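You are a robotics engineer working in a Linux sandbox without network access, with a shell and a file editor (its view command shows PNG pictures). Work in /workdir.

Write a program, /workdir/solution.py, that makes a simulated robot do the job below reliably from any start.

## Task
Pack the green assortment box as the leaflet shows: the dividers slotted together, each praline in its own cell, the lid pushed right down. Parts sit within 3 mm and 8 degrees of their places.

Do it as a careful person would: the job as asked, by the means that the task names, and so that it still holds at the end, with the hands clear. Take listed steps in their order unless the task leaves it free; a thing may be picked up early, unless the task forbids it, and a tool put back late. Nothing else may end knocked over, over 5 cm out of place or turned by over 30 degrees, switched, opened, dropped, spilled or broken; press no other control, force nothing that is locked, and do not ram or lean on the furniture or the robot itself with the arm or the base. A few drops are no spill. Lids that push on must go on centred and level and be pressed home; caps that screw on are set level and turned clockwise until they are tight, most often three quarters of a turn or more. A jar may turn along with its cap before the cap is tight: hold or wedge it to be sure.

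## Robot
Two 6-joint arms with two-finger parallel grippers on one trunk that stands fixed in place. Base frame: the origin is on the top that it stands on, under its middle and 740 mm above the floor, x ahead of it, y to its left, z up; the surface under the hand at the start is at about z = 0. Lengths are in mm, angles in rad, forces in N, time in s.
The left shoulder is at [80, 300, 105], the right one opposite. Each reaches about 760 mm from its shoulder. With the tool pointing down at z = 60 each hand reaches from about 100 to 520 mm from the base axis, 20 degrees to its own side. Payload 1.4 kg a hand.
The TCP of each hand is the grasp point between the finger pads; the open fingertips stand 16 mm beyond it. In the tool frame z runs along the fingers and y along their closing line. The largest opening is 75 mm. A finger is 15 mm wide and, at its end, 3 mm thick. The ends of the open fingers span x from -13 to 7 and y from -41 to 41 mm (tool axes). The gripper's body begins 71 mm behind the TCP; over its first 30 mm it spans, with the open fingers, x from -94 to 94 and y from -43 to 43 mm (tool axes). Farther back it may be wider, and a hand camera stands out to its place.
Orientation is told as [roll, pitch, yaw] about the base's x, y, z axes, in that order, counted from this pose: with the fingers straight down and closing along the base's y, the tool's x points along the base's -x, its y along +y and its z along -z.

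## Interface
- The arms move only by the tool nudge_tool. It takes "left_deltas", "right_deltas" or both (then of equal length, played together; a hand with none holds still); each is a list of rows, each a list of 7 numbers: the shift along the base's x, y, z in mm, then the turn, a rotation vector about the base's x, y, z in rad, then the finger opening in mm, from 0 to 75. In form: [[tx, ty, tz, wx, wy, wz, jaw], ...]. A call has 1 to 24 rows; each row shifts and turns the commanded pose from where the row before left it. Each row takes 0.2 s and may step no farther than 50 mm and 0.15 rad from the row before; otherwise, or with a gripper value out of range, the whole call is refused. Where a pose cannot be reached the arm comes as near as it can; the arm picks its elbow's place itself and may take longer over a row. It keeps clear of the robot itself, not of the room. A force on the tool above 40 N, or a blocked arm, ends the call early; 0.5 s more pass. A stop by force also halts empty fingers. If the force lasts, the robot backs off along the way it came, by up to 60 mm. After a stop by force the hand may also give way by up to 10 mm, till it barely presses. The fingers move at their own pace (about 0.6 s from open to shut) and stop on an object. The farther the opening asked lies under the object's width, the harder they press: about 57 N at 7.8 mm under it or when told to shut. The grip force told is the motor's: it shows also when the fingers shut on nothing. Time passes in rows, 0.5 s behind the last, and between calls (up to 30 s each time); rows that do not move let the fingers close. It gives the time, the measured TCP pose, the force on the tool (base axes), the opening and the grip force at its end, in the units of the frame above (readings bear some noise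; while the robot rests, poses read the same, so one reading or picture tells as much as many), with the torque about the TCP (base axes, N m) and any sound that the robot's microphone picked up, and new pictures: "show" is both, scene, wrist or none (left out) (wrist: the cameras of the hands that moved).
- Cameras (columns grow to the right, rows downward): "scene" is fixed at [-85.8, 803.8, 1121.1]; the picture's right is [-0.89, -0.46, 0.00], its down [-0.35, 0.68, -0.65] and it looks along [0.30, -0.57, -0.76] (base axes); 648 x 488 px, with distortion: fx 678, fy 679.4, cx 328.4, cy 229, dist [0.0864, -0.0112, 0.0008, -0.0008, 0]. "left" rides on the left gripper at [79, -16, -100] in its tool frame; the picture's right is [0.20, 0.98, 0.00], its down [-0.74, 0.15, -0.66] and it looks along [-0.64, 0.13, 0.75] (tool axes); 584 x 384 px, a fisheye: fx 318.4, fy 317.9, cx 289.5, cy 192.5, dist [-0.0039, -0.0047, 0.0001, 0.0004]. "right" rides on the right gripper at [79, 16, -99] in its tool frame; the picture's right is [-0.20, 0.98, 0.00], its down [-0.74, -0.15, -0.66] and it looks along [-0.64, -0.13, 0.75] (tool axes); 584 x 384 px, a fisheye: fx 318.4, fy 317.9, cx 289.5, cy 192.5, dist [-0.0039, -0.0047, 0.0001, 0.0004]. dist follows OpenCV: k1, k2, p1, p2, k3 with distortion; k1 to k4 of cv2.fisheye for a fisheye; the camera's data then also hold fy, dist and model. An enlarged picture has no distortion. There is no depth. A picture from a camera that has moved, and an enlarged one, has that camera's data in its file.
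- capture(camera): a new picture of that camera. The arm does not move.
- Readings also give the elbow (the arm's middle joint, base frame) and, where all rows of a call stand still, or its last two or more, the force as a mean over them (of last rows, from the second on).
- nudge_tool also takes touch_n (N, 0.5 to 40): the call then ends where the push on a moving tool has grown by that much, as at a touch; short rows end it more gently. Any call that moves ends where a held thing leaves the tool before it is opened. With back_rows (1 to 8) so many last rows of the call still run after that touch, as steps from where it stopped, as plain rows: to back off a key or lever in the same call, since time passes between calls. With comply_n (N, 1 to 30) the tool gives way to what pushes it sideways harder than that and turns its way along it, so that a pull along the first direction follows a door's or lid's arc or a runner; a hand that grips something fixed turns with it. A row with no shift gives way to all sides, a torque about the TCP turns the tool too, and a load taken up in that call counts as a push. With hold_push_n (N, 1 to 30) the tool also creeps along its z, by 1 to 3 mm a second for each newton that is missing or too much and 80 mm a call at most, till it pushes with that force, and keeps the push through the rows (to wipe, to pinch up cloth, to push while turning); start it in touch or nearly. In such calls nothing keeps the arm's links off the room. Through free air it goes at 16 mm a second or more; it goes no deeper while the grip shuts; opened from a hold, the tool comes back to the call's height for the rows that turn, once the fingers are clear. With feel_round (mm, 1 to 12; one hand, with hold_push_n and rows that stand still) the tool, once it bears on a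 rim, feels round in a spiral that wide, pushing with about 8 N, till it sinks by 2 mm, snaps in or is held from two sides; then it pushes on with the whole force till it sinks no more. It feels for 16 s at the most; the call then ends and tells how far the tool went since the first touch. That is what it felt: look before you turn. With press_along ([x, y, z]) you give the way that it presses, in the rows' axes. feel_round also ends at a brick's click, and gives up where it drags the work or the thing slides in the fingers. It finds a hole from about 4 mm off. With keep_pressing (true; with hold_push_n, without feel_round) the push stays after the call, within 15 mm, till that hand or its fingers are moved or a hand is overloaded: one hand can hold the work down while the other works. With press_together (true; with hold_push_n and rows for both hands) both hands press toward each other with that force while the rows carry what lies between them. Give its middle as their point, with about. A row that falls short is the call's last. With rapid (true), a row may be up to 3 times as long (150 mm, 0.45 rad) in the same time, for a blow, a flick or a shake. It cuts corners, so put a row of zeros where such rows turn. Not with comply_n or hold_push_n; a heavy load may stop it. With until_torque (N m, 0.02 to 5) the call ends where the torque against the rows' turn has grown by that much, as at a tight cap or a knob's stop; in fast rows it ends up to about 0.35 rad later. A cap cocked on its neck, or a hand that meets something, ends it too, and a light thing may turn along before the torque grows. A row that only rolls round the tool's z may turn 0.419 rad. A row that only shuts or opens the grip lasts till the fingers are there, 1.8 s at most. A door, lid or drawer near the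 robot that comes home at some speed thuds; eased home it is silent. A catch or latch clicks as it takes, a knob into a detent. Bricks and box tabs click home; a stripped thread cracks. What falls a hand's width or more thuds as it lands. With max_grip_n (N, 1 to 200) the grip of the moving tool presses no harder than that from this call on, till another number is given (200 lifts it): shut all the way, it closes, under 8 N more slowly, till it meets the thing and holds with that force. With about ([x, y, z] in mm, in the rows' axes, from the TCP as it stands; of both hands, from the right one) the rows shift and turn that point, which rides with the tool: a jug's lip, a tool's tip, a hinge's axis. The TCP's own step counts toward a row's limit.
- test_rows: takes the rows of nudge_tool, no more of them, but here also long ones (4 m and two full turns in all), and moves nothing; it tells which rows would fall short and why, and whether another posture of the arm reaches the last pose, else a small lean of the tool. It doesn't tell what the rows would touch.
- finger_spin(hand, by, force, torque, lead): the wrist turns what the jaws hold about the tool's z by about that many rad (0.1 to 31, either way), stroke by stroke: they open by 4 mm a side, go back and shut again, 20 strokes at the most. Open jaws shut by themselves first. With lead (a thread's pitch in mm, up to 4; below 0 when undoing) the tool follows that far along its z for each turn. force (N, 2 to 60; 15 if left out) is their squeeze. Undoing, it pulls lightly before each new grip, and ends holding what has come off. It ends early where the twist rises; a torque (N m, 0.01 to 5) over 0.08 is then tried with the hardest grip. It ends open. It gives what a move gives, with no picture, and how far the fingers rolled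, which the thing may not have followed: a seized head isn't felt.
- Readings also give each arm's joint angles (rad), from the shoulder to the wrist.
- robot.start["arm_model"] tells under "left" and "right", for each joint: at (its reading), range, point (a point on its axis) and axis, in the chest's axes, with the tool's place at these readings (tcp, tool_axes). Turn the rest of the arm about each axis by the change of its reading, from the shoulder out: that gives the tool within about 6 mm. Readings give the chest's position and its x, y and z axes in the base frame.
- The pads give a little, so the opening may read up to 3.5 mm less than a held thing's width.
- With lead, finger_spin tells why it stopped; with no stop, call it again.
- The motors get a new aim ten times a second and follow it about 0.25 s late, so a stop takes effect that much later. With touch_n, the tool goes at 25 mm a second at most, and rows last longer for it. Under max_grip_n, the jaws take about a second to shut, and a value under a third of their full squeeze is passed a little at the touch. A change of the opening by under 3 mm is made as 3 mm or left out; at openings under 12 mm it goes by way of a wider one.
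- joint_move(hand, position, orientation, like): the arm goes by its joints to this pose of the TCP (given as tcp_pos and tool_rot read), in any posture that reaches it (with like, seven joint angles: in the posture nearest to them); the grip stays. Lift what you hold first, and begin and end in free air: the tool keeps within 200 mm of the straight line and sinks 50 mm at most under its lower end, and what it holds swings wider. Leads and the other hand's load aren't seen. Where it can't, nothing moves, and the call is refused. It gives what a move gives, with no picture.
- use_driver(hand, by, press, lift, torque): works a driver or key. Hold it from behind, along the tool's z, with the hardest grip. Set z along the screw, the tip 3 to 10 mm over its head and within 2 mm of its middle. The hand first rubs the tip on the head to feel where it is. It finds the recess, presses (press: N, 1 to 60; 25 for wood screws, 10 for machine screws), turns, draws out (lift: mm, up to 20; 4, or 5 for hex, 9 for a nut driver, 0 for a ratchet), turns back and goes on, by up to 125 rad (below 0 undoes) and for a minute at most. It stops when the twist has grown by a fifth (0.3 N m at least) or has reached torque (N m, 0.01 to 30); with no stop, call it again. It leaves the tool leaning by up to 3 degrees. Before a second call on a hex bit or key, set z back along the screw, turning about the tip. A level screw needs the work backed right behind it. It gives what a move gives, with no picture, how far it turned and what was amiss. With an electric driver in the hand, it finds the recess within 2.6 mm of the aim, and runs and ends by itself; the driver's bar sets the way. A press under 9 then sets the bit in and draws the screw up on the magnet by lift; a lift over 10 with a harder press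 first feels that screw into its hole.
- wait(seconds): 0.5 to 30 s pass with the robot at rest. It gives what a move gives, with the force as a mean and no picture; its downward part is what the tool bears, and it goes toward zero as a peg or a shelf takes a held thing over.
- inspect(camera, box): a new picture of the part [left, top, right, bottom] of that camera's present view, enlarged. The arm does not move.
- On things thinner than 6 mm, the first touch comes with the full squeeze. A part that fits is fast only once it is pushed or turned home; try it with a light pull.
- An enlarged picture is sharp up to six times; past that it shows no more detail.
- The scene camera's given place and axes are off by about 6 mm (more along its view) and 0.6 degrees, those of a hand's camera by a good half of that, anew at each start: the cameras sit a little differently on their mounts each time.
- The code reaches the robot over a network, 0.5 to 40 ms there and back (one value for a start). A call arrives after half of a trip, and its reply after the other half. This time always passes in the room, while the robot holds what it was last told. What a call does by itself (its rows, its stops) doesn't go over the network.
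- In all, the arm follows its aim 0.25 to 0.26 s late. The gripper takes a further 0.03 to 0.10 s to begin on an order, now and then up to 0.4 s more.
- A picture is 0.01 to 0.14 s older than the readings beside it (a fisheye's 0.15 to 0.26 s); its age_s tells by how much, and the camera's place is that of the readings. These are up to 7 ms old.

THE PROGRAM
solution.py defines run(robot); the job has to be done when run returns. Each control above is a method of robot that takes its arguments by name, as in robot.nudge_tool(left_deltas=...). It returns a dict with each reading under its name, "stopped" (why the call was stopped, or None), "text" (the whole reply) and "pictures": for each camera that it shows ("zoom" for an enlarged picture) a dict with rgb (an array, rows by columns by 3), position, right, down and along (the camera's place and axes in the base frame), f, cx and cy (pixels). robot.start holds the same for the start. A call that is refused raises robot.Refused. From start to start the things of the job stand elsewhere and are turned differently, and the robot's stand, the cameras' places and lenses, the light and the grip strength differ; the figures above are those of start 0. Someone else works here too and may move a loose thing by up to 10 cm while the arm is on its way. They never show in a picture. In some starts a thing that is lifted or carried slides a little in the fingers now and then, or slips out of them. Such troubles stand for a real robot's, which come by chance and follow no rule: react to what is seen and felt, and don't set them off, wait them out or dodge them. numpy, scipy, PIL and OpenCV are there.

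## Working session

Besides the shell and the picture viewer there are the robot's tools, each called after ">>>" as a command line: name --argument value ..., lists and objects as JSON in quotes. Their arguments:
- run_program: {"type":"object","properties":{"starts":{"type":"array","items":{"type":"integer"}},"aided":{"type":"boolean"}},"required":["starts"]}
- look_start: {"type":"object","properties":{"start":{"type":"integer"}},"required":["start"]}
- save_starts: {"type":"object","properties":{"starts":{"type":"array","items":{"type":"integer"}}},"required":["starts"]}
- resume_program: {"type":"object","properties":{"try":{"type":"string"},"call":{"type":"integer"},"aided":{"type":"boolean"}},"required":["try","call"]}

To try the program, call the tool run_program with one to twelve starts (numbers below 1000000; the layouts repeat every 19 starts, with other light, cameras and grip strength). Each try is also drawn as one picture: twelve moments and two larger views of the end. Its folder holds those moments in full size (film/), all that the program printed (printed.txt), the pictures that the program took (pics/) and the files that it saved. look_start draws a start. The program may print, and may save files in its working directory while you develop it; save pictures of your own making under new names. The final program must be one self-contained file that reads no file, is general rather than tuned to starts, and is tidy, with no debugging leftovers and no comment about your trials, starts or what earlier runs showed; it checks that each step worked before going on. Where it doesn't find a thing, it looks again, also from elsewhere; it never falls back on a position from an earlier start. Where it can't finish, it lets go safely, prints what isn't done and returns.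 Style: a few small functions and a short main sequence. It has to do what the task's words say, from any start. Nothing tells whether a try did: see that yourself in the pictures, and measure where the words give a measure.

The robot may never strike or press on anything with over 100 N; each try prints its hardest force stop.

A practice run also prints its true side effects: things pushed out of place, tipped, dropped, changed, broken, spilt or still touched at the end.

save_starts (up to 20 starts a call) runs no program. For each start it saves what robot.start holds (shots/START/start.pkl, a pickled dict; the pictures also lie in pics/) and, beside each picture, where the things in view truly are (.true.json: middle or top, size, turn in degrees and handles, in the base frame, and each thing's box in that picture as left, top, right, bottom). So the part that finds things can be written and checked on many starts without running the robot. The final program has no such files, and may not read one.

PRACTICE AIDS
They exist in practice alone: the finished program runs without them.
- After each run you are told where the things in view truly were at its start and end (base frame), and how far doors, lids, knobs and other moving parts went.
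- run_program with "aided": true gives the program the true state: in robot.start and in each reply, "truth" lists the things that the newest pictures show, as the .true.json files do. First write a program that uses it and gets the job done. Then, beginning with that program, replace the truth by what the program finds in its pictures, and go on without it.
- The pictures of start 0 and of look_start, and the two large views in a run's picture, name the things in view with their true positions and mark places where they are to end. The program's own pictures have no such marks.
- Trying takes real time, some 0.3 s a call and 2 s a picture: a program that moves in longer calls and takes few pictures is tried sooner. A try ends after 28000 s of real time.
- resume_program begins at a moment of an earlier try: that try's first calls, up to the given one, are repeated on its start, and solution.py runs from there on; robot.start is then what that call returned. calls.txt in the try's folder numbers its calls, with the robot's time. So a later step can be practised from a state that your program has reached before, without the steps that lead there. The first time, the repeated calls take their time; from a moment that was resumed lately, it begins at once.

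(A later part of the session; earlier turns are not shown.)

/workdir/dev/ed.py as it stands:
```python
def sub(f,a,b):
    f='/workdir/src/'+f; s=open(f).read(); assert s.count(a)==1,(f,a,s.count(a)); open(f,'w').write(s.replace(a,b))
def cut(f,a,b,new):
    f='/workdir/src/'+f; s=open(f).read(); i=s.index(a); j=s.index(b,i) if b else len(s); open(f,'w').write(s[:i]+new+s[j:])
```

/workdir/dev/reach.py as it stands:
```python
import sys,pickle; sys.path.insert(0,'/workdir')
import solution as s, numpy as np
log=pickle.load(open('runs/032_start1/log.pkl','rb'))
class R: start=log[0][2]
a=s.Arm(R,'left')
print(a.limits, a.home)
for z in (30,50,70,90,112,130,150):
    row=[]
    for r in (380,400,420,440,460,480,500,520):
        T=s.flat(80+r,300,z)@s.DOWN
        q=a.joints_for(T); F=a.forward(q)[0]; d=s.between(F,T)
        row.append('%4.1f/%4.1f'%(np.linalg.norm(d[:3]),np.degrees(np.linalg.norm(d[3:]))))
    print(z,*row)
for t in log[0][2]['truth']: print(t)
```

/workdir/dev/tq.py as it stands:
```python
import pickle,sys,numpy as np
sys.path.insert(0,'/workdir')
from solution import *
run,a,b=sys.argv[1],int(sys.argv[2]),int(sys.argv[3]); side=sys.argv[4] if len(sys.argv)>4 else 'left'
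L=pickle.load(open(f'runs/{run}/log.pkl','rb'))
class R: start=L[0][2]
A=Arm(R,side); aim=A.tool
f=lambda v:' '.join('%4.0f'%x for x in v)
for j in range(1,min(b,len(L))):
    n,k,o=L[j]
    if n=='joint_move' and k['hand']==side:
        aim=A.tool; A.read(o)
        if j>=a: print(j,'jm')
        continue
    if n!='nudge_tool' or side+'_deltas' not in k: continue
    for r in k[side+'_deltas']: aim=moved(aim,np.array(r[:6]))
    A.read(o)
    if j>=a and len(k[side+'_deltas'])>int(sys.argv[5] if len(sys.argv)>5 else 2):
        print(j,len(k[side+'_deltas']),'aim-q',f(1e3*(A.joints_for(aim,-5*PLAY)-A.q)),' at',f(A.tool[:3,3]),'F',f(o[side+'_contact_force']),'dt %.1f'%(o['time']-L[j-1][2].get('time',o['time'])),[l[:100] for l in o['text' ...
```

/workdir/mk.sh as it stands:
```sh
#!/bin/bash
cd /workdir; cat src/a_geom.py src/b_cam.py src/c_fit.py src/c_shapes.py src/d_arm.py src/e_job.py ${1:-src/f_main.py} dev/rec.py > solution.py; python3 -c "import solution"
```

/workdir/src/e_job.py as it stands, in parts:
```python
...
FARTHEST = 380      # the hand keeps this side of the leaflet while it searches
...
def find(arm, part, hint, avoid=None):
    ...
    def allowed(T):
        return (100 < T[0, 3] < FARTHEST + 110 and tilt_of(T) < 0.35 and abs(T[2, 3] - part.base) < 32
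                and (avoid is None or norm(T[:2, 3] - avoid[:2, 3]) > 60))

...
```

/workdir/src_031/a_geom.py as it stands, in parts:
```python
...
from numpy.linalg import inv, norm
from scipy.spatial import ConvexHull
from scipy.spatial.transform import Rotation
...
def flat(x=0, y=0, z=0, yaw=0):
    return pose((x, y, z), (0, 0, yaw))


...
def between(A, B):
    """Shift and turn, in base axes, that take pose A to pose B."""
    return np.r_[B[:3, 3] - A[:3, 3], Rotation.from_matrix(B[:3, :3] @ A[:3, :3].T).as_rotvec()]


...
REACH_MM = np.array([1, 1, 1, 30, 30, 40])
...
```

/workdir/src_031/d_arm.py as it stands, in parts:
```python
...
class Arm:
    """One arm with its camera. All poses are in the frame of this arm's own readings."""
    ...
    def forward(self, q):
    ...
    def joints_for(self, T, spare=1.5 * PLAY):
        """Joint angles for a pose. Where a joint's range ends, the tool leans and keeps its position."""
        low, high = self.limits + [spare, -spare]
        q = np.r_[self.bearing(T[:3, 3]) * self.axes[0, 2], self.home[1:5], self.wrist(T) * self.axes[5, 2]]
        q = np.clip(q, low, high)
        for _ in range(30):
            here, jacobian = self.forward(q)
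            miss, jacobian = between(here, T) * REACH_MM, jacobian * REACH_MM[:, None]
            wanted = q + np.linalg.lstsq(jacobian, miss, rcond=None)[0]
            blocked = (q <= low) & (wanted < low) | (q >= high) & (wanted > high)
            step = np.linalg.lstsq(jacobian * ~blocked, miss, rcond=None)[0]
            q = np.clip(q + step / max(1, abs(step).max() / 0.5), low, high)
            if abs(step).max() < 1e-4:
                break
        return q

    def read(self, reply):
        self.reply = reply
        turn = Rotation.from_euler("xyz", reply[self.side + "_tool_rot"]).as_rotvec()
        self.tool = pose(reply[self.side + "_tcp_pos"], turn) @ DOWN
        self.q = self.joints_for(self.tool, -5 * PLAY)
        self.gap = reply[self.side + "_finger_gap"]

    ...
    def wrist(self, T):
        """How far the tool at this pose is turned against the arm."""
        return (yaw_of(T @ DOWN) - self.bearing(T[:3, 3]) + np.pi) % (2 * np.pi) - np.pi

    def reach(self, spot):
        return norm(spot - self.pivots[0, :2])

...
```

```bash
cd /workdir; cat > dev/dv.py <<'E'
import sys,pickle,glob,numpy as np,re
for d in sorted(sum([glob.glob('/workdir/runs/%s*'%p) for p in sys.argv[1:]],[])):
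    log=pickle.load(open(d+'/log.pkl','rb'))
    steps=[(int(m[1]),m[2]) for m in re.finditer(r'\[(\d+)\] STEP (\w+)',open(d+'/full.txt').read())]
    last={}; out=[]
    for i,(n,k,o) in enumerate(log):
        t=o.get('truth')
        if not t: continue
        b=[x for x in t if x['name']=='assortment box']
        if not b: continue
        b=b[0]; a=np.radians(b['yaw'])
        for x in t:
            if 'divider' in x['name'] and 'rack' not in x['name']:
                dx,dy=np.subtract(x['centre'],b['centre'])[:2]
                u=dx*np.cos(a)+dy*np.sin(a)
                if np.hypot(dx,dy)<25 and x['centre'][2]<14.5:
                    key=x['name'][0]+('' if 'long' in x['name'] else '+' if u>0 else '-')
                    e=(x['yaw']-b['yaw']+45)%90-45
                    if abs(e-last.get(key,0))>1.5:
                        out.append('%s %+d@%d(%s)'%(key,e,i,[s for j,s in steps if j<=i][-1])); last[key]=e
    print(d[-11:],*out)
E
python3 dev/dv.py 022 023 032
```

```text
/022_start0
/022_start2
/022_start3 s- -2@653(violet)
/022_start4
/022_start5
/022_start7
/022_start8 s- -2@600(violet)
/022_start9
/023_start1
023_start10
023_start11
023_start12
023_start13
023_start14
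023_start15
023_start16
023_start17 s- -2@613(violet) s+ -2@1900(lid)
023_start18
/023_start9
/032_start1 s+ -5@577(violet)
032_start13
032_start17
032_start18
/032_start3
/032_start4
/032_start6
/032_start8
```

```bash
cd /workdir; cat > dev/tr.py <<'E'
import sys,pickle,numpy as np
log=pickle.load(open('/workdir/runs/%s/log.pkl'%sys.argv[1],'rb'))
a,b,side=int(sys.argv[2]),int(sys.argv[3]),sys.argv[4]
for i in range(a,b+1):
    n,k,o=log[i]
    rows=k.get(side+'_deltas')
    t=[(x['name'][:6],x['centre'],x['yaw'],x['tilt']) for x in o.get('truth',[]) if len(sys.argv)>5 and sys.argv[5] in x['name']]
    print(i,n[:5],len(rows) if rows else '',o.get(side+'_tcp_pos'),o.get(side+'_tool_rot'),o.get(side+'_contact_force'),o.get(side+'_finger_gap'),o.get(side+'_grasp_force'),t)
E
python3 dev/tr.py 032_start1 566 588 right violet
```

```text
566 inspe  None None None None None [('violet', [261.0, 50.0, 59.0], -56.0, 1)]
567 nudge 4 [260.9, 43.7, 62.8] [0.0, -0.01, 2.175] [0.5, 0.4, -1.0] 21.1 6.5 [('violet', [260.0, 47.0, 41.0], -54.0, 1)]
568 nudge 2 [262.4, 44.4, 58.9] [-0.009, -0.009, 2.175] [-1.8, -2.6, -1.4] 21.1 6.6 [('violet', [261.0, 49.0, 37.0], -54.0, 1)]
569 nudge 2 [262.3, 45.7, 58.7] [-0.014, -0.01, 2.176] [0.0, 0.7, 0.6] 21.1 7.1 [('violet', [260.0, 50.0, 37.0], -54.0, 1)]
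570 nudge 2 [262.1, 44.9, 58.4] [-0.011, -0.007, 2.176] [-2.7, -6.4, -2.5] 21.1 6.6 [('violet', [260.0, 49.0, 37.0], -54.0, 1)]
571 nudge 2 [262.2, 44.9, 58.4] [-0.009, -0.009, 2.176] [-3.0, -4.1, -1.2] 21.1 7.1 [('violet', [260.0, 49.0, 37.0], -54.0, 1)]
572 nudge 2 [261.3, 44.5, 57.2] [-0.009, -0.007, 2.178] [-0.5, -0.5, 0.2] 21.1 6.9 [('violet', [260.0, 48.0, 35.0], -54.0, 1)]
573 inspe  None None None None None [('violet', [260.0, 48.0, 35.0], -54.0, 1)]
574 inspe  None None None None None [('violet', [260.0, 48.0, 35.0], -54.0, 1)]
575 nudge 2 [265.1, 43.1, 54.3] [0.002, -0.019, 2.175] [-1.9, -3.3, -1.4] 21.1 6.7 [('violet', [265.0, 46.0, 32.0], -54.0, 0)]
576 nudge 2 [261.9, 44.9, 53.3] [0.001, -0.021, 2.185] [0.4, 2.1, 1.0] 21.1 7.5 [('violet', [259.0, 49.0, 32.0], -54.0, 0)]
577 nudge 2 [262.8, 38.7, 44.8] [0.016, -0.012, 2.176] [-2.2, -4.5, -2.8] 21.1 6.5 [('violet', [262.0, 41.0, 23.0], -54.0, 1)]
578 nudge 2 [261.8, 47.4, 50.6] [-0.007, -0.024, 2.187] [-0.7, 2.3, 1.7] 21.1 7.0 [('violet', [259.0, 52.0, 29.0], -53.0, 1)]
579 nudge 2 [264.1, 45.4, 49.1] [-0.001, -0.023, 2.18] [0.7, 0.5, -0.2] 21.1 7.3 [('violet', [264.0, 48.0, 27.0], -54.0, 1)]
580 nudge 2 [260.9, 43.6, 46.4] [0.009, -0.015, 2.185] [-1.6, -3.5, -1.7] 21.1 7.0 [('violet', [259.0, 48.0, 25.0], -54.0, 0)]
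581 nudge 2 [264.4, 44.1, 45.4] [0.0, -0.021, 2.178] [-0.4, -2.3, -0.9] 21.1 6.8 [('violet', [263.0, 47.0, 24.0], -54.0, 0)]
582 nudge 2 [262.8, 43.7, 43.7] [0.004, -0.019, 2.18] [-3.7, -7.1, -2.7] 21.1 6.8 [('violet', [261.0, 48.0, 22.0], -54.0, 0)]
583 nudge 2 [262.2, 44.4, 44.0] [0.002, -0.021, 2.189] [1.0, 1.7, 0.0] 21.1 6.8 [('violet', [261.0, 48.0, 22.0], -54.0, 0)]
584 inspe  None None None None None [('violet', [261.0, 48.0, 22.0], -54.0, 0)]
585 inspe  None None None None None [('violet', [261.0, 48.0, 22.0], -54.0, 0)]
586 nudge 1 [262.2, 44.4, 44.0] [0.002, -0.019, 2.189] [0.4, 0.4, 0.0] 21.1 6.9 [('violet', [261.0, 48.0, 22.0], -54.0, 0)]
587 nudge 1 [262.2, 44.5, 44.1] [0.002, -0.021, 2.189] [1.3, 2.2, 0.1] 31.0 0.0 [('violet', [261.0, 48.0, 16.0], -54.0, 0)]
588 nudge 5 [262.1, 44.5, 49.1] [0.006, -0.019, 2.191] [-2.8, -3.9, -2.5] 31.0 0.1 [('violet', [261.0, 48.0, 16.0], -54.0, 0)]
```

```bash
cd /workdir; cat dev/tp.py; python3 dev/tp.py 032_start1 560 585 right; python3 dev/tq.py 032_start1 536 592 right 1 | tail -30
```

```text
import pickle,sys,numpy as np
sys.path.insert(0,'/workdir')
from solution import *
np.set_printoptions(precision=0,suppress=True,linewidth=200)
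run,a,b=sys.argv[1],int(sys.argv[2]),int(sys.argv[3]); side=sys.argv[4] if len(sys.argv)>4 else 'left'
L=pickle.load(open(f'runs/{run}/log.pkl','rb'))
class R: start=L[0][2]
A=Arm(R,side); aim=A.tool
f=lambda v:' '.join('%4.0f'%x for x in v)
for j in range(1,b):
    n,k,o=L[j]
    if n=='joint_move' and k['hand']==side: aim=A.tool; A.read(o); continue
    if n!='nudge_tool' or side+'_deltas' not in k: continue
    aims=[]
    for r in k[side+'_deltas']: aim=moved(aim,np.array(r[:6])); aims.append(aim)
    q0=A.q; A.read(o)
    if j>=a:
        t=[1e3*(A.joints_for(x,-5*PLAY)-q0) for x in (aims[0],aims[-1])]
        print(j,len(aims),'tap',f(t[0][:5]),' rest',f(t[1][:5]),' dq',f(1e3*(A.q-q0)[:5]),' z %.1f'%A.tool[2,3],'F',f(o[side+'_contact_force']))
560 1 tap   -1    1  -10   -2   -1  rest   -1    1  -10   -2   -1  dq    2    2   -2    2   -0  z 33.2 F   -2   -1    0
561 5 tap    0  -29  -28   31    0  rest    0  -14  -29   35    0  dq   -1  -15  -16   23    0  z 40.2 F   -3   -2   -2
562 5 tap    0  -37  -53   65    0  rest    0  -39 -104  135    0  dq    1  -42  -96  127   -0  z 72.6 F   -1   -1   -1
563 16 tap    0  -31  -45   50    0  rest  667  651 -862  214   -9  dq  666  646 -854  204  -11  z 80.5 F   -1   -2   -2
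567 4 tap   12  -22   53  -54   24  rest    7   -5   71  -68   16  dq    6   -0   72  -61   10  z 62.8 F    0    0   -1
568 2 tap   21   -1   56  -80   41  rest   -1   -1    1  -14    2  dq   -0   -0   16  -23    5  z 58.9 F   -2   -3   -1
569 2 tap   24   -1   30  -38   -1  rest    0   -1   -5   -4   -1  dq    2   -0    1   -6    2  z 58.7 F    0    1    1
570 2 tap   -1   -1   32   32   -1  rest   -1   -1   -4    0   -1  dq    0    1    0    3    1  z 58.4 F   -3   -6   -2
571 2 tap   -1   -1   34   -1  -33  rest   -1   -1   -3   -1   -2  dq   -1    1   -2    2   -3  z 58.4 F   -3   -4   -1
572 2 tap   21  -35   40  -34   -0  rest   -1   -2   -0   -2   -0  dq    2   -2    8   -5    2  z 57.2 F   -0   -0    0
575 2 tap  -41   40   37  -42  -64  rest   -7    3   -2   -4   -9  dq  -16    7   -1   -2  -16  z 54.3 F   -2   -3   -1
576 2 tap   34   -1   42  -42    1  rest    2   -1    1   -5    1  dq    9   -2    7   -7   -1  z 53.3 F    0    2    1
577 2 tap  -23   36   54  -60    1  rest   -3    1    4  -10    1  dq   -9    2   32  -17    0  z 44.8 F   -2   -4   -3
578 2 tap   32   -1  -63    0    1  rest    2   -1  -13    0    1  dq   12   -0  -25   -1    1  z 50.6 F   -1    2    2
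579 2 tap  -29   34   39    0    1  rest   -4    1    1    0    1  dq   -8    4   -1    2   -2  z 49.1 F    1    0   -0
580 2 tap   21   -1   43    0    1  rest    0   -1    2    0    1  dq    6    1   10    1    2  z 46.4 F   -2   -4   -2
581 2 tap  -23   -1   47  -62    1  rest   -3   -1    3  -10    1  dq   -8   -1    5  -14   -1  z 45.4 F   -0   -2   -1
582 2 tap   24   31   42  -37    1  rest    1   -1    2   -3    1  dq    3    1    6   -2   -0  z 43.7 F   -4   -7   -3
583 2 tap   18   -1   33  -35    1  rest    0   -1   -1   -3    1  dq    2   -3    3   -3   -1  z 44.0 F    1    2    0
551 2 aim-q   -2   -7  -11   -3   -1   -0  at  258 -224   43 F    2    1   -1 dt 0.9 []
552 2 aim-q   -0   -2   -4   -2    1   -3  at  258 -224   44 F    0    0   -0 dt 0.9 []
553 2 aim-q   -1   -1   -6   -2   -3   -2  at  259 -224   44 F   -0    1    0 dt 0.9 []
554 2 aim-q   -1   -1   -3   -3   -1   -3  at  260 -224   44 F   -1    0   -0 dt 1.0 []
555 2 aim-q   -4  -12  -18    7   -1   -3  at  257 -225   36 F    0   -0   -2 dt 0.9 []
556 2 aim-q    0    6   -6    1   -0   -2  at  260 -224   38 F   -2   -1   -0 dt 0.9 []
557 2 aim-q   -1   -5  -14    4   -1   -2  at  259 -224   33 F    1   -0   -1 dt 0.9 []
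558 2 aim-q   -1   -0   -9   -1   -1   -2  at  260 -224   33 F   -0   -0   -0 dt 0.9 []
561 5 aim-q    1    1  -13   12   -0    0  at  260 -224   40 F   -3   -2   -2 dt 1.5 []
562 5 aim-q   -1    3   -8    8    0   -0  at  262 -223   73 F   -1   -1   -1 dt 1.5 []
563 16 aim-q    1    5   -8   10    2  -15  at  262   46   80 F   -1   -2   -2 dt 3.8 []
564 jm
567 4 aim-q    2   -5   -1   -7    6   -2  at  261   44   63 F    0    0   -1 dt 0.0 []
568 2 aim-q   -0   -0  -15    9   -3   -2  at  262   44   59 F   -2   -3   -1 dt 1.2 []
569 2 aim-q   -2   -1   -6    2   -3   -4  at  262   46   59 F    0    1    1 dt 0.9 []
570 2 aim-q   -1   -2   -4   -3   -2   -2  at  262   45   58 F   -3   -6   -2 dt 1.0 []
571 2 aim-q    0   -2   -1   -3    1   -1  at  262   45   58 F   -3   -4   -1 dt 0.9 []
572 2 aim-q   -3   -0   -8    3   -2   -3  at  261   44   57 F   -0   -0    0 dt 0.9 []
575 2 aim-q   10   -4   -0   -2    7    3  at  265   43   54 F   -2   -3   -1 dt 0.0 []
576 2 aim-q   -6    1   -6    2    2   -2  at  262   45   53 F    0    2    1 dt 0.9 []
577 2 aim-q    6   -1  -28    7    0   -3  at  263   39   45 F   -2   -4   -3 dt 1.0 []
578 2 aim-q  -10   -0   11    1    0   -4  at  262   47   51 F   -1    2    2 dt 0.9 []
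579 2 aim-q    4   -4    1   -2    3   -2  at  264   45   49 F    1    0   -0 dt 0.9 []
580 2 aim-q   -6   -3   -8   -1   -1   -4  at  261   44   46 F   -2   -4   -2 dt 0.9 []
581 2 aim-q    4   -0   -2    5    2   -2  at  264   44   45 F   -0   -2   -1 dt 0.9 []
582 2 aim-q   -2   -2   -4   -1    1   -4  at  263   44   44 F   -4   -7   -3 dt 0.9 []
583 2 aim-q   -2    1   -3   -0    2    1  at  262   44   44 F    1    2    0 dt 1.0 []
588 5 aim-q   -0   -8  -10    5    0    2  at  262   44   49 F   -3   -4   -2 dt 1.5 []
589 4 aim-q    1  -10   -8   10    0    1  at  263   46   68 F   -0   -1   -2 dt 1.3 []
590 3 aim-q   -0   -3   -8   16   -1    4  at  262   49   80 F   -1   -0   -1 dt 1.1 []
```

```bash
cd /workdir; python3 - <<'E'
import sys; sys.path.insert(0,'dev')
from ed import *
cut('d_arm.py','''        for _ in range(30):
            here, jacobian''','''    def read(''','''        for stride in np.geomspace(0.5, 0.02, 30):
            here, jacobian = self.forward(q)
            room = np.maximum(low - q, -stride), np.minimum(high - q, stride)
            step = lsq_linear(jacobian * REACH_MM[:, None], between(here, T) * REACH_MM, room, "bvls").x
            q = q + step
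            if abs(step).max() < 1e-4:
                break
        return q

''')
sub('a_geom.py','from scipy.spatial import ConvexHull','from scipy.optimize import lsq_linear\nfrom scipy.spatial import ConvexHull')
E
cp solution.py tmp/old_sol.py; ./mk.sh; python3 dev/reach.py | head -10
cat > dev/ikc.py <<'E'
import sys,pickle,time; sys.path[:0]=['/workdir','/workdir/tmp']
import solution as s, old_sol as o, numpy as np
log=pickle.load(open('runs/032_start1/log.pkl','rb'))
class R: start=log[0][2]
for side in ('left','right'):
    a,b=s.Arm(R,side),o.Arm(R,side); worst=0; t0=t1=0;n=0
    for nme,k,r in log:
        if side+'_tcp_pos' in r:
            t=time.time(); a.read(r); t0+=time.time()-t; t=time.time(); b.read(r); t1+=time.time()-t; n+=1
            worst=max(worst,abs(a.q-b.q).max(),abs(a.joints_for(a.tool)-b.joints_for(b.tool)).max())
    print(side,worst,t0/n,t1/n)
rng=np.random.default_rng(0); bad=0
for i in range(1500):
    T=s.flat(rng.uniform(120,480),rng.uniform(-520,100),rng.uniform(25,150),rng.uniform(-2,2))@s.DOWN
    if not 130<a.reach(T[:2,3])<470: continue
    qa,qb=a.joints_for(T),b.joints_for(T)
    ea,eb=[np.linalg.norm(s.between(a.forward(q)[0],T)*s.REACH_MM) for q in (qa,qb)]
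    if abs(ea-eb)>0.3: bad+=1; print(T[:3,3].round(),round(a.wrist(T),2),round(ea,1),round(eb,1)) if ea>eb or bad<5 else 0
print(bad)
E
python3 dev/ikc.py
```

```text
[[-2.58 -1.53  0.04 -1.53  0.04 -2.05]
 [ 3.01  2.05  3.05  1.53  3.1   2.05]] [0.01 0.43 1.34 1.37 1.55 0.02]
30  0.0/ 0.0  0.0/ 0.0  0.0/ 0.0  0.0/ 0.4  0.3/ 4.3  0.6/ 8.5  0.9/13.1  1.2/17.6
50  0.0/ 0.0  0.0/ 0.0  0.0/ 0.0  0.1/ 2.4  0.4/ 6.2  0.7/10.2  1.0/14.7  1.3/19.2
70  0.0/ 0.0  0.0/ 0.0  0.1/ 1.3  0.3/ 4.7  0.5/ 8.2  0.8/12.2  1.1/16.6  1.4/21.0
90  0.0/ 0.0  0.0/ 0.8  0.2/ 3.8  0.4/ 7.0  0.6/10.5  0.9/14.3  1.3/18.6  1.5/22.9
112  0.1/ 1.3  0.2/ 3.9  0.4/ 6.8  0.6/ 9.8  0.8/13.2  1.1/16.9  1.4/21.1  1.7/25.3
130  0.2/ 4.0  0.4/ 6.6  0.5/ 9.3  0.7/12.2  0.9/15.5  1.2/19.1  1.6/23.2  1.8/27.4
150  0.4/ 7.2  0.5/ 9.6  0.7/12.2  0.9/15.1  1.1/18.2  1.4/21.7  1.8/25.8  2.0/29.8
{'name': 'assortment box', 'centre': [268.0, 1.0, 11.0], 'size': [127.0, 89.0, 21.0], 'yaw': 126.0, 'tilt': 0, 'foot_top_z': [0.0, 21.0]}
left 7.1943482282677e-09 0.0012090423339148732 0.001128404530432407
right 1.0015797968776496e-08 0.0012335678558665526 0.0011308736189058356
[316.  60. 127.] -2.94 28.7 35.9
[262.  95. 140.] -2.49 13.3 25.1
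[ 477. -510.   71.] -0.2 3.1 62.4
3
```

```bash
cd /workdir; python3 - <<'E'
import sys; sys.path.insert(0,'dev')
from ed import *
sub('e_job.py','100 < T[0, 3] < FARTHEST + 110 and','100 < T[0, 3] < FARTHEST + 190 and')
E
./mk.sh; grep -H -E "RETRY|TEXT" runs/0[123]*/full.txt | grep -v reach | cut -c1-170 | awk -F: '{print $1": "$2 $3}' | sed 's#runs/##; s#/full.txt##' | grep -v -E "^0(24|25|26|27|28|29|30|31)" | tail -80
```

```text
019_start0: [291] RETRY put False [241.2 -17.   63.5]
019_start1: [911] RETRY put True [346.2  42.1  85.3]
019_start1: [1055] TEXT stopped in row 5 (right hand) the held thing left the tool; the commanded pose is now the measured one
019_start1: [1058] RETRY put False [286.8  46.5  85.4]
019_start1: [1765] RETRY put True [301.2  12.5  86.9]
019_start3: [290] RETRY put True [232.7  21.5  80. ]
019_start3: [654] RETRY take
019_start3: [754] RETRY put True [278.2   6.4 102.6]
019_start3: [757] TEXT stopped in row 5 (left hand) the held thing left the tool; the commanded pose is now the measured one
019_start4: [110] RETRY put True [210.7 -27.   72.6]
019_start4: [119] RETRY put True [209.5 -28.7  73.8]
019_start4: [128] RETRY put True [210.5 -26.4  71.8]
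019_start4: [137] RETRY put True [209.7 -28.8  70.8]
019_start4: [146] RETRY put True [209.1 -27.2  71.8]
019_start4: [155] RETRY put True [210.1 -28.2  73.1]
020_start0: [147] RETRY the cameras don't show the short divider over the box [209.1 -58.5  48.5]
020_start0: [178] RETRY the cameras don't show the short divider over the box [209.4 -55.3  48.3]
020_start0: [204] RETRY the cameras don't show the short divider over the box [209.5 -55.8  49.2]
020_start0: [235] RETRY the cameras don't show the short divider over the box [208.7 -54.8  50.1]
020_start0: [254] RETRY the cameras don't show the short divider over the box [214.  -46.2  71.7]
020_start0: [273] RETRY the cameras don't show the short divider over the box [214.6 -47.   71.7]
020_start0: [292] RETRY the cameras don't show the short divider over the box [212.5 -46.7  73.2]
020_start0: [311] RETRY the cameras don't show the short divider over the box [214.6 -47.7  72.6]
020_start0: [337] RETRY the cameras don't show the short divider over the box [210.  -57.1  65.8]
020_start0: [375] RETRY the cameras don't show the short divider over the box [206.4 -58.3  56.6]
020_start3: [50] RETRY the cameras don't show the long divider over the box [278.1   1.9  84.3]
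020_start4: [241] RETRY the cameras don't show the short divider over the box [229.5 -16.5  36. ]
020_start4: [289] RETRY the cameras don't show the short divider over the box [229.  -15.6  30.6]
020_start4: [343] RETRY the cameras don't show the short divider over the box [229.2 -14.   30.7]
020_start4: [389] RETRY the cameras don't show the short divider over the box [229.  -13.5  34.8]
020_start4: [459] RETRY the cameras don't show the short divider over the box [230.   -8.9  31.3]
020_start4: [581] RETRY the cameras don't show the short divider over the box [192.5  -1.3  30.8]
020_start4: [641] RETRY the cameras don't show the short divider over the box [192.8   0.5  35.5]
020_start4: [660] RETRY the cameras don't show the short divider over the box [187.7 -16.2  68.1]
020_start4: [713] RETRY the cameras don't show the short divider over the box [193.1   1.   36.6]
020_start4: [731] RETRY the cameras don't show the short divider over the box [186.9 -16.3  68.7]
020_start4: [750] RETRY the cameras don't show the short divider over the box [187.2 -16.8  67.1]
020_start4: [802] RETRY the cameras don't show the short divider over the box [192.5   2.5  36.1]
020_start4: [839] RETRY the cameras don't show the short divider over the box [193.3   2.   35.8]
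020_start4: [857] RETRY the cameras don't show the short divider over the box [188.4 -16.7  65.6]
020_start4: [897] RETRY the cameras don't show the short divider over the box [192.8   2.5  35.3]
021_start0: [913] RETRY the fingers hold nothing [162.3 -25.7  38.9]
021_start3: [644] RETRY the violet praline no longer lies as it did [ 260.5 -236.2   78.9]
021_start4: [425] RETRY the dark praline no longer lies as it did [ 330.1 -293.2   74.1]
022_start0: [359] RETRY the white praline no longer lies as it did [ 268.9 -180.6   80.5]
022_start2: [21] RETRY the box no longer lies as it did [268.9 270.6 138.4]
022_start2: [92] RETRY the fingers hold nothing [258.4 177.6  29.2]
022_start2: [602] TEXT stopped in row 5 (right hand) the held thing left the tool; the commanded pose is now the measured one
022_start2: [603] RETRY the fingers hold nothing [ 240.1 -371.3  111.5]
022_start3: [447] RETRY the dark praline no longer lies as it did [ 326.4 -236.4   75.5]
022_start3: [657] RETRY the cameras don't show the violet praline over the box [285.3  38.3  39.5]
022_start7: [93] RETRY the fingers don't get round the long divider [305.3 352.   58.5]
022_start7: [151] RETRY the fingers don't get round the long divider [303.6 350.2  58.2]
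022_start7: [182] RETRY the long divider no longer lies as it did [304.4 345.5  58.1]
022_start7: [240] RETRY the fingers don't get round the long divider [308.6 350.3  58.2]
022_start7: [753] TEXT stopped in row 5 (right hand) the held thing left the tool; the commanded pose is now the measured one
022_start7: [754] RETRY the fingers hold nothing [ 263.8 -192.    69.4]
022_start7: [829] TEXT stopped in row 5 (right hand) the held thing left the tool; the commanded pose is now the measured one
022_start7: [830] RETRY the fingers hold nothing [335.6 -77.5  68.1]
022_start9: [497] RETRY the orange praline no longer lies as it did [ 338.4 -278.2   78.2]
023_start1: [563] TEXT stopped in row 6 (right hand) the held thing left the tool; the commanded pose is now the measured one
023_start13: [837] RETRY the lid does not go in [202.6  18.1  74.6]
023_start13: [997] RETRY the lid does not go in [201.6  15.5  72.5]
023_start13: [1196] RETRY the lid does not go in [196.7  -7.6  76.8]
023_start14: [428] TEXT stopped in row 6 (right hand) the held thing left the tool; the commanded pose is now the measured one
023_start15: [426] TEXT stopped in row 6 (right hand) the held thing left the tool; the commanded pose is now the measured one
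023_start16: [485] TEXT stopped in row 5 (right hand) the held thing left the tool; the commanded pose is now the measured one
023_start17: [290] TEXT stopped in row 6 (right hand) the held thing left the tool; the commanded pose is now the measured one
023_start17: [417] RETRY the cameras don't show the dark praline over the box [188.3  10.1  81.4]
023_start17: [436] RETRY the cameras don't show the dark praline over the box [173.   14.2  79.6]
023_start17: [1043] RETRY the lid does not go in [210.9  35.5  72.1]
023_start17: [1430] RETRY the lid does not go in [201.5  57.8  64.7]
023_start17: [1809] RETRY the lid does not go in [191.8  72.6  70.9]
023_start18: [303] TEXT stopped in row 6 (right hand) the held thing left the tool; the commanded pose is now the measured one
023_start18: [424] RETRY the cameras don't show the dark praline over the box [165.2 -15.3  78.8]
023_start18: [442] RETRY the cameras don't show the dark praline over the box [163.8 -41.9  78.4]
023_start18: [511] TEXT stopped in row 7 (right hand) the held thing left the tool; the commanded pose is now the measured one
023_start18: [512] RETRY the fingers hold nothing [ 277.6 -208.9   83.6]
032_start4: [299] RETRY the raspberry praline no longer lies as it did [ 334.9 -348.4   74.2]
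032_start8: [484] RETRY the orange praline no longer lies as it did [ 282.6 -243.7   78.4]
```

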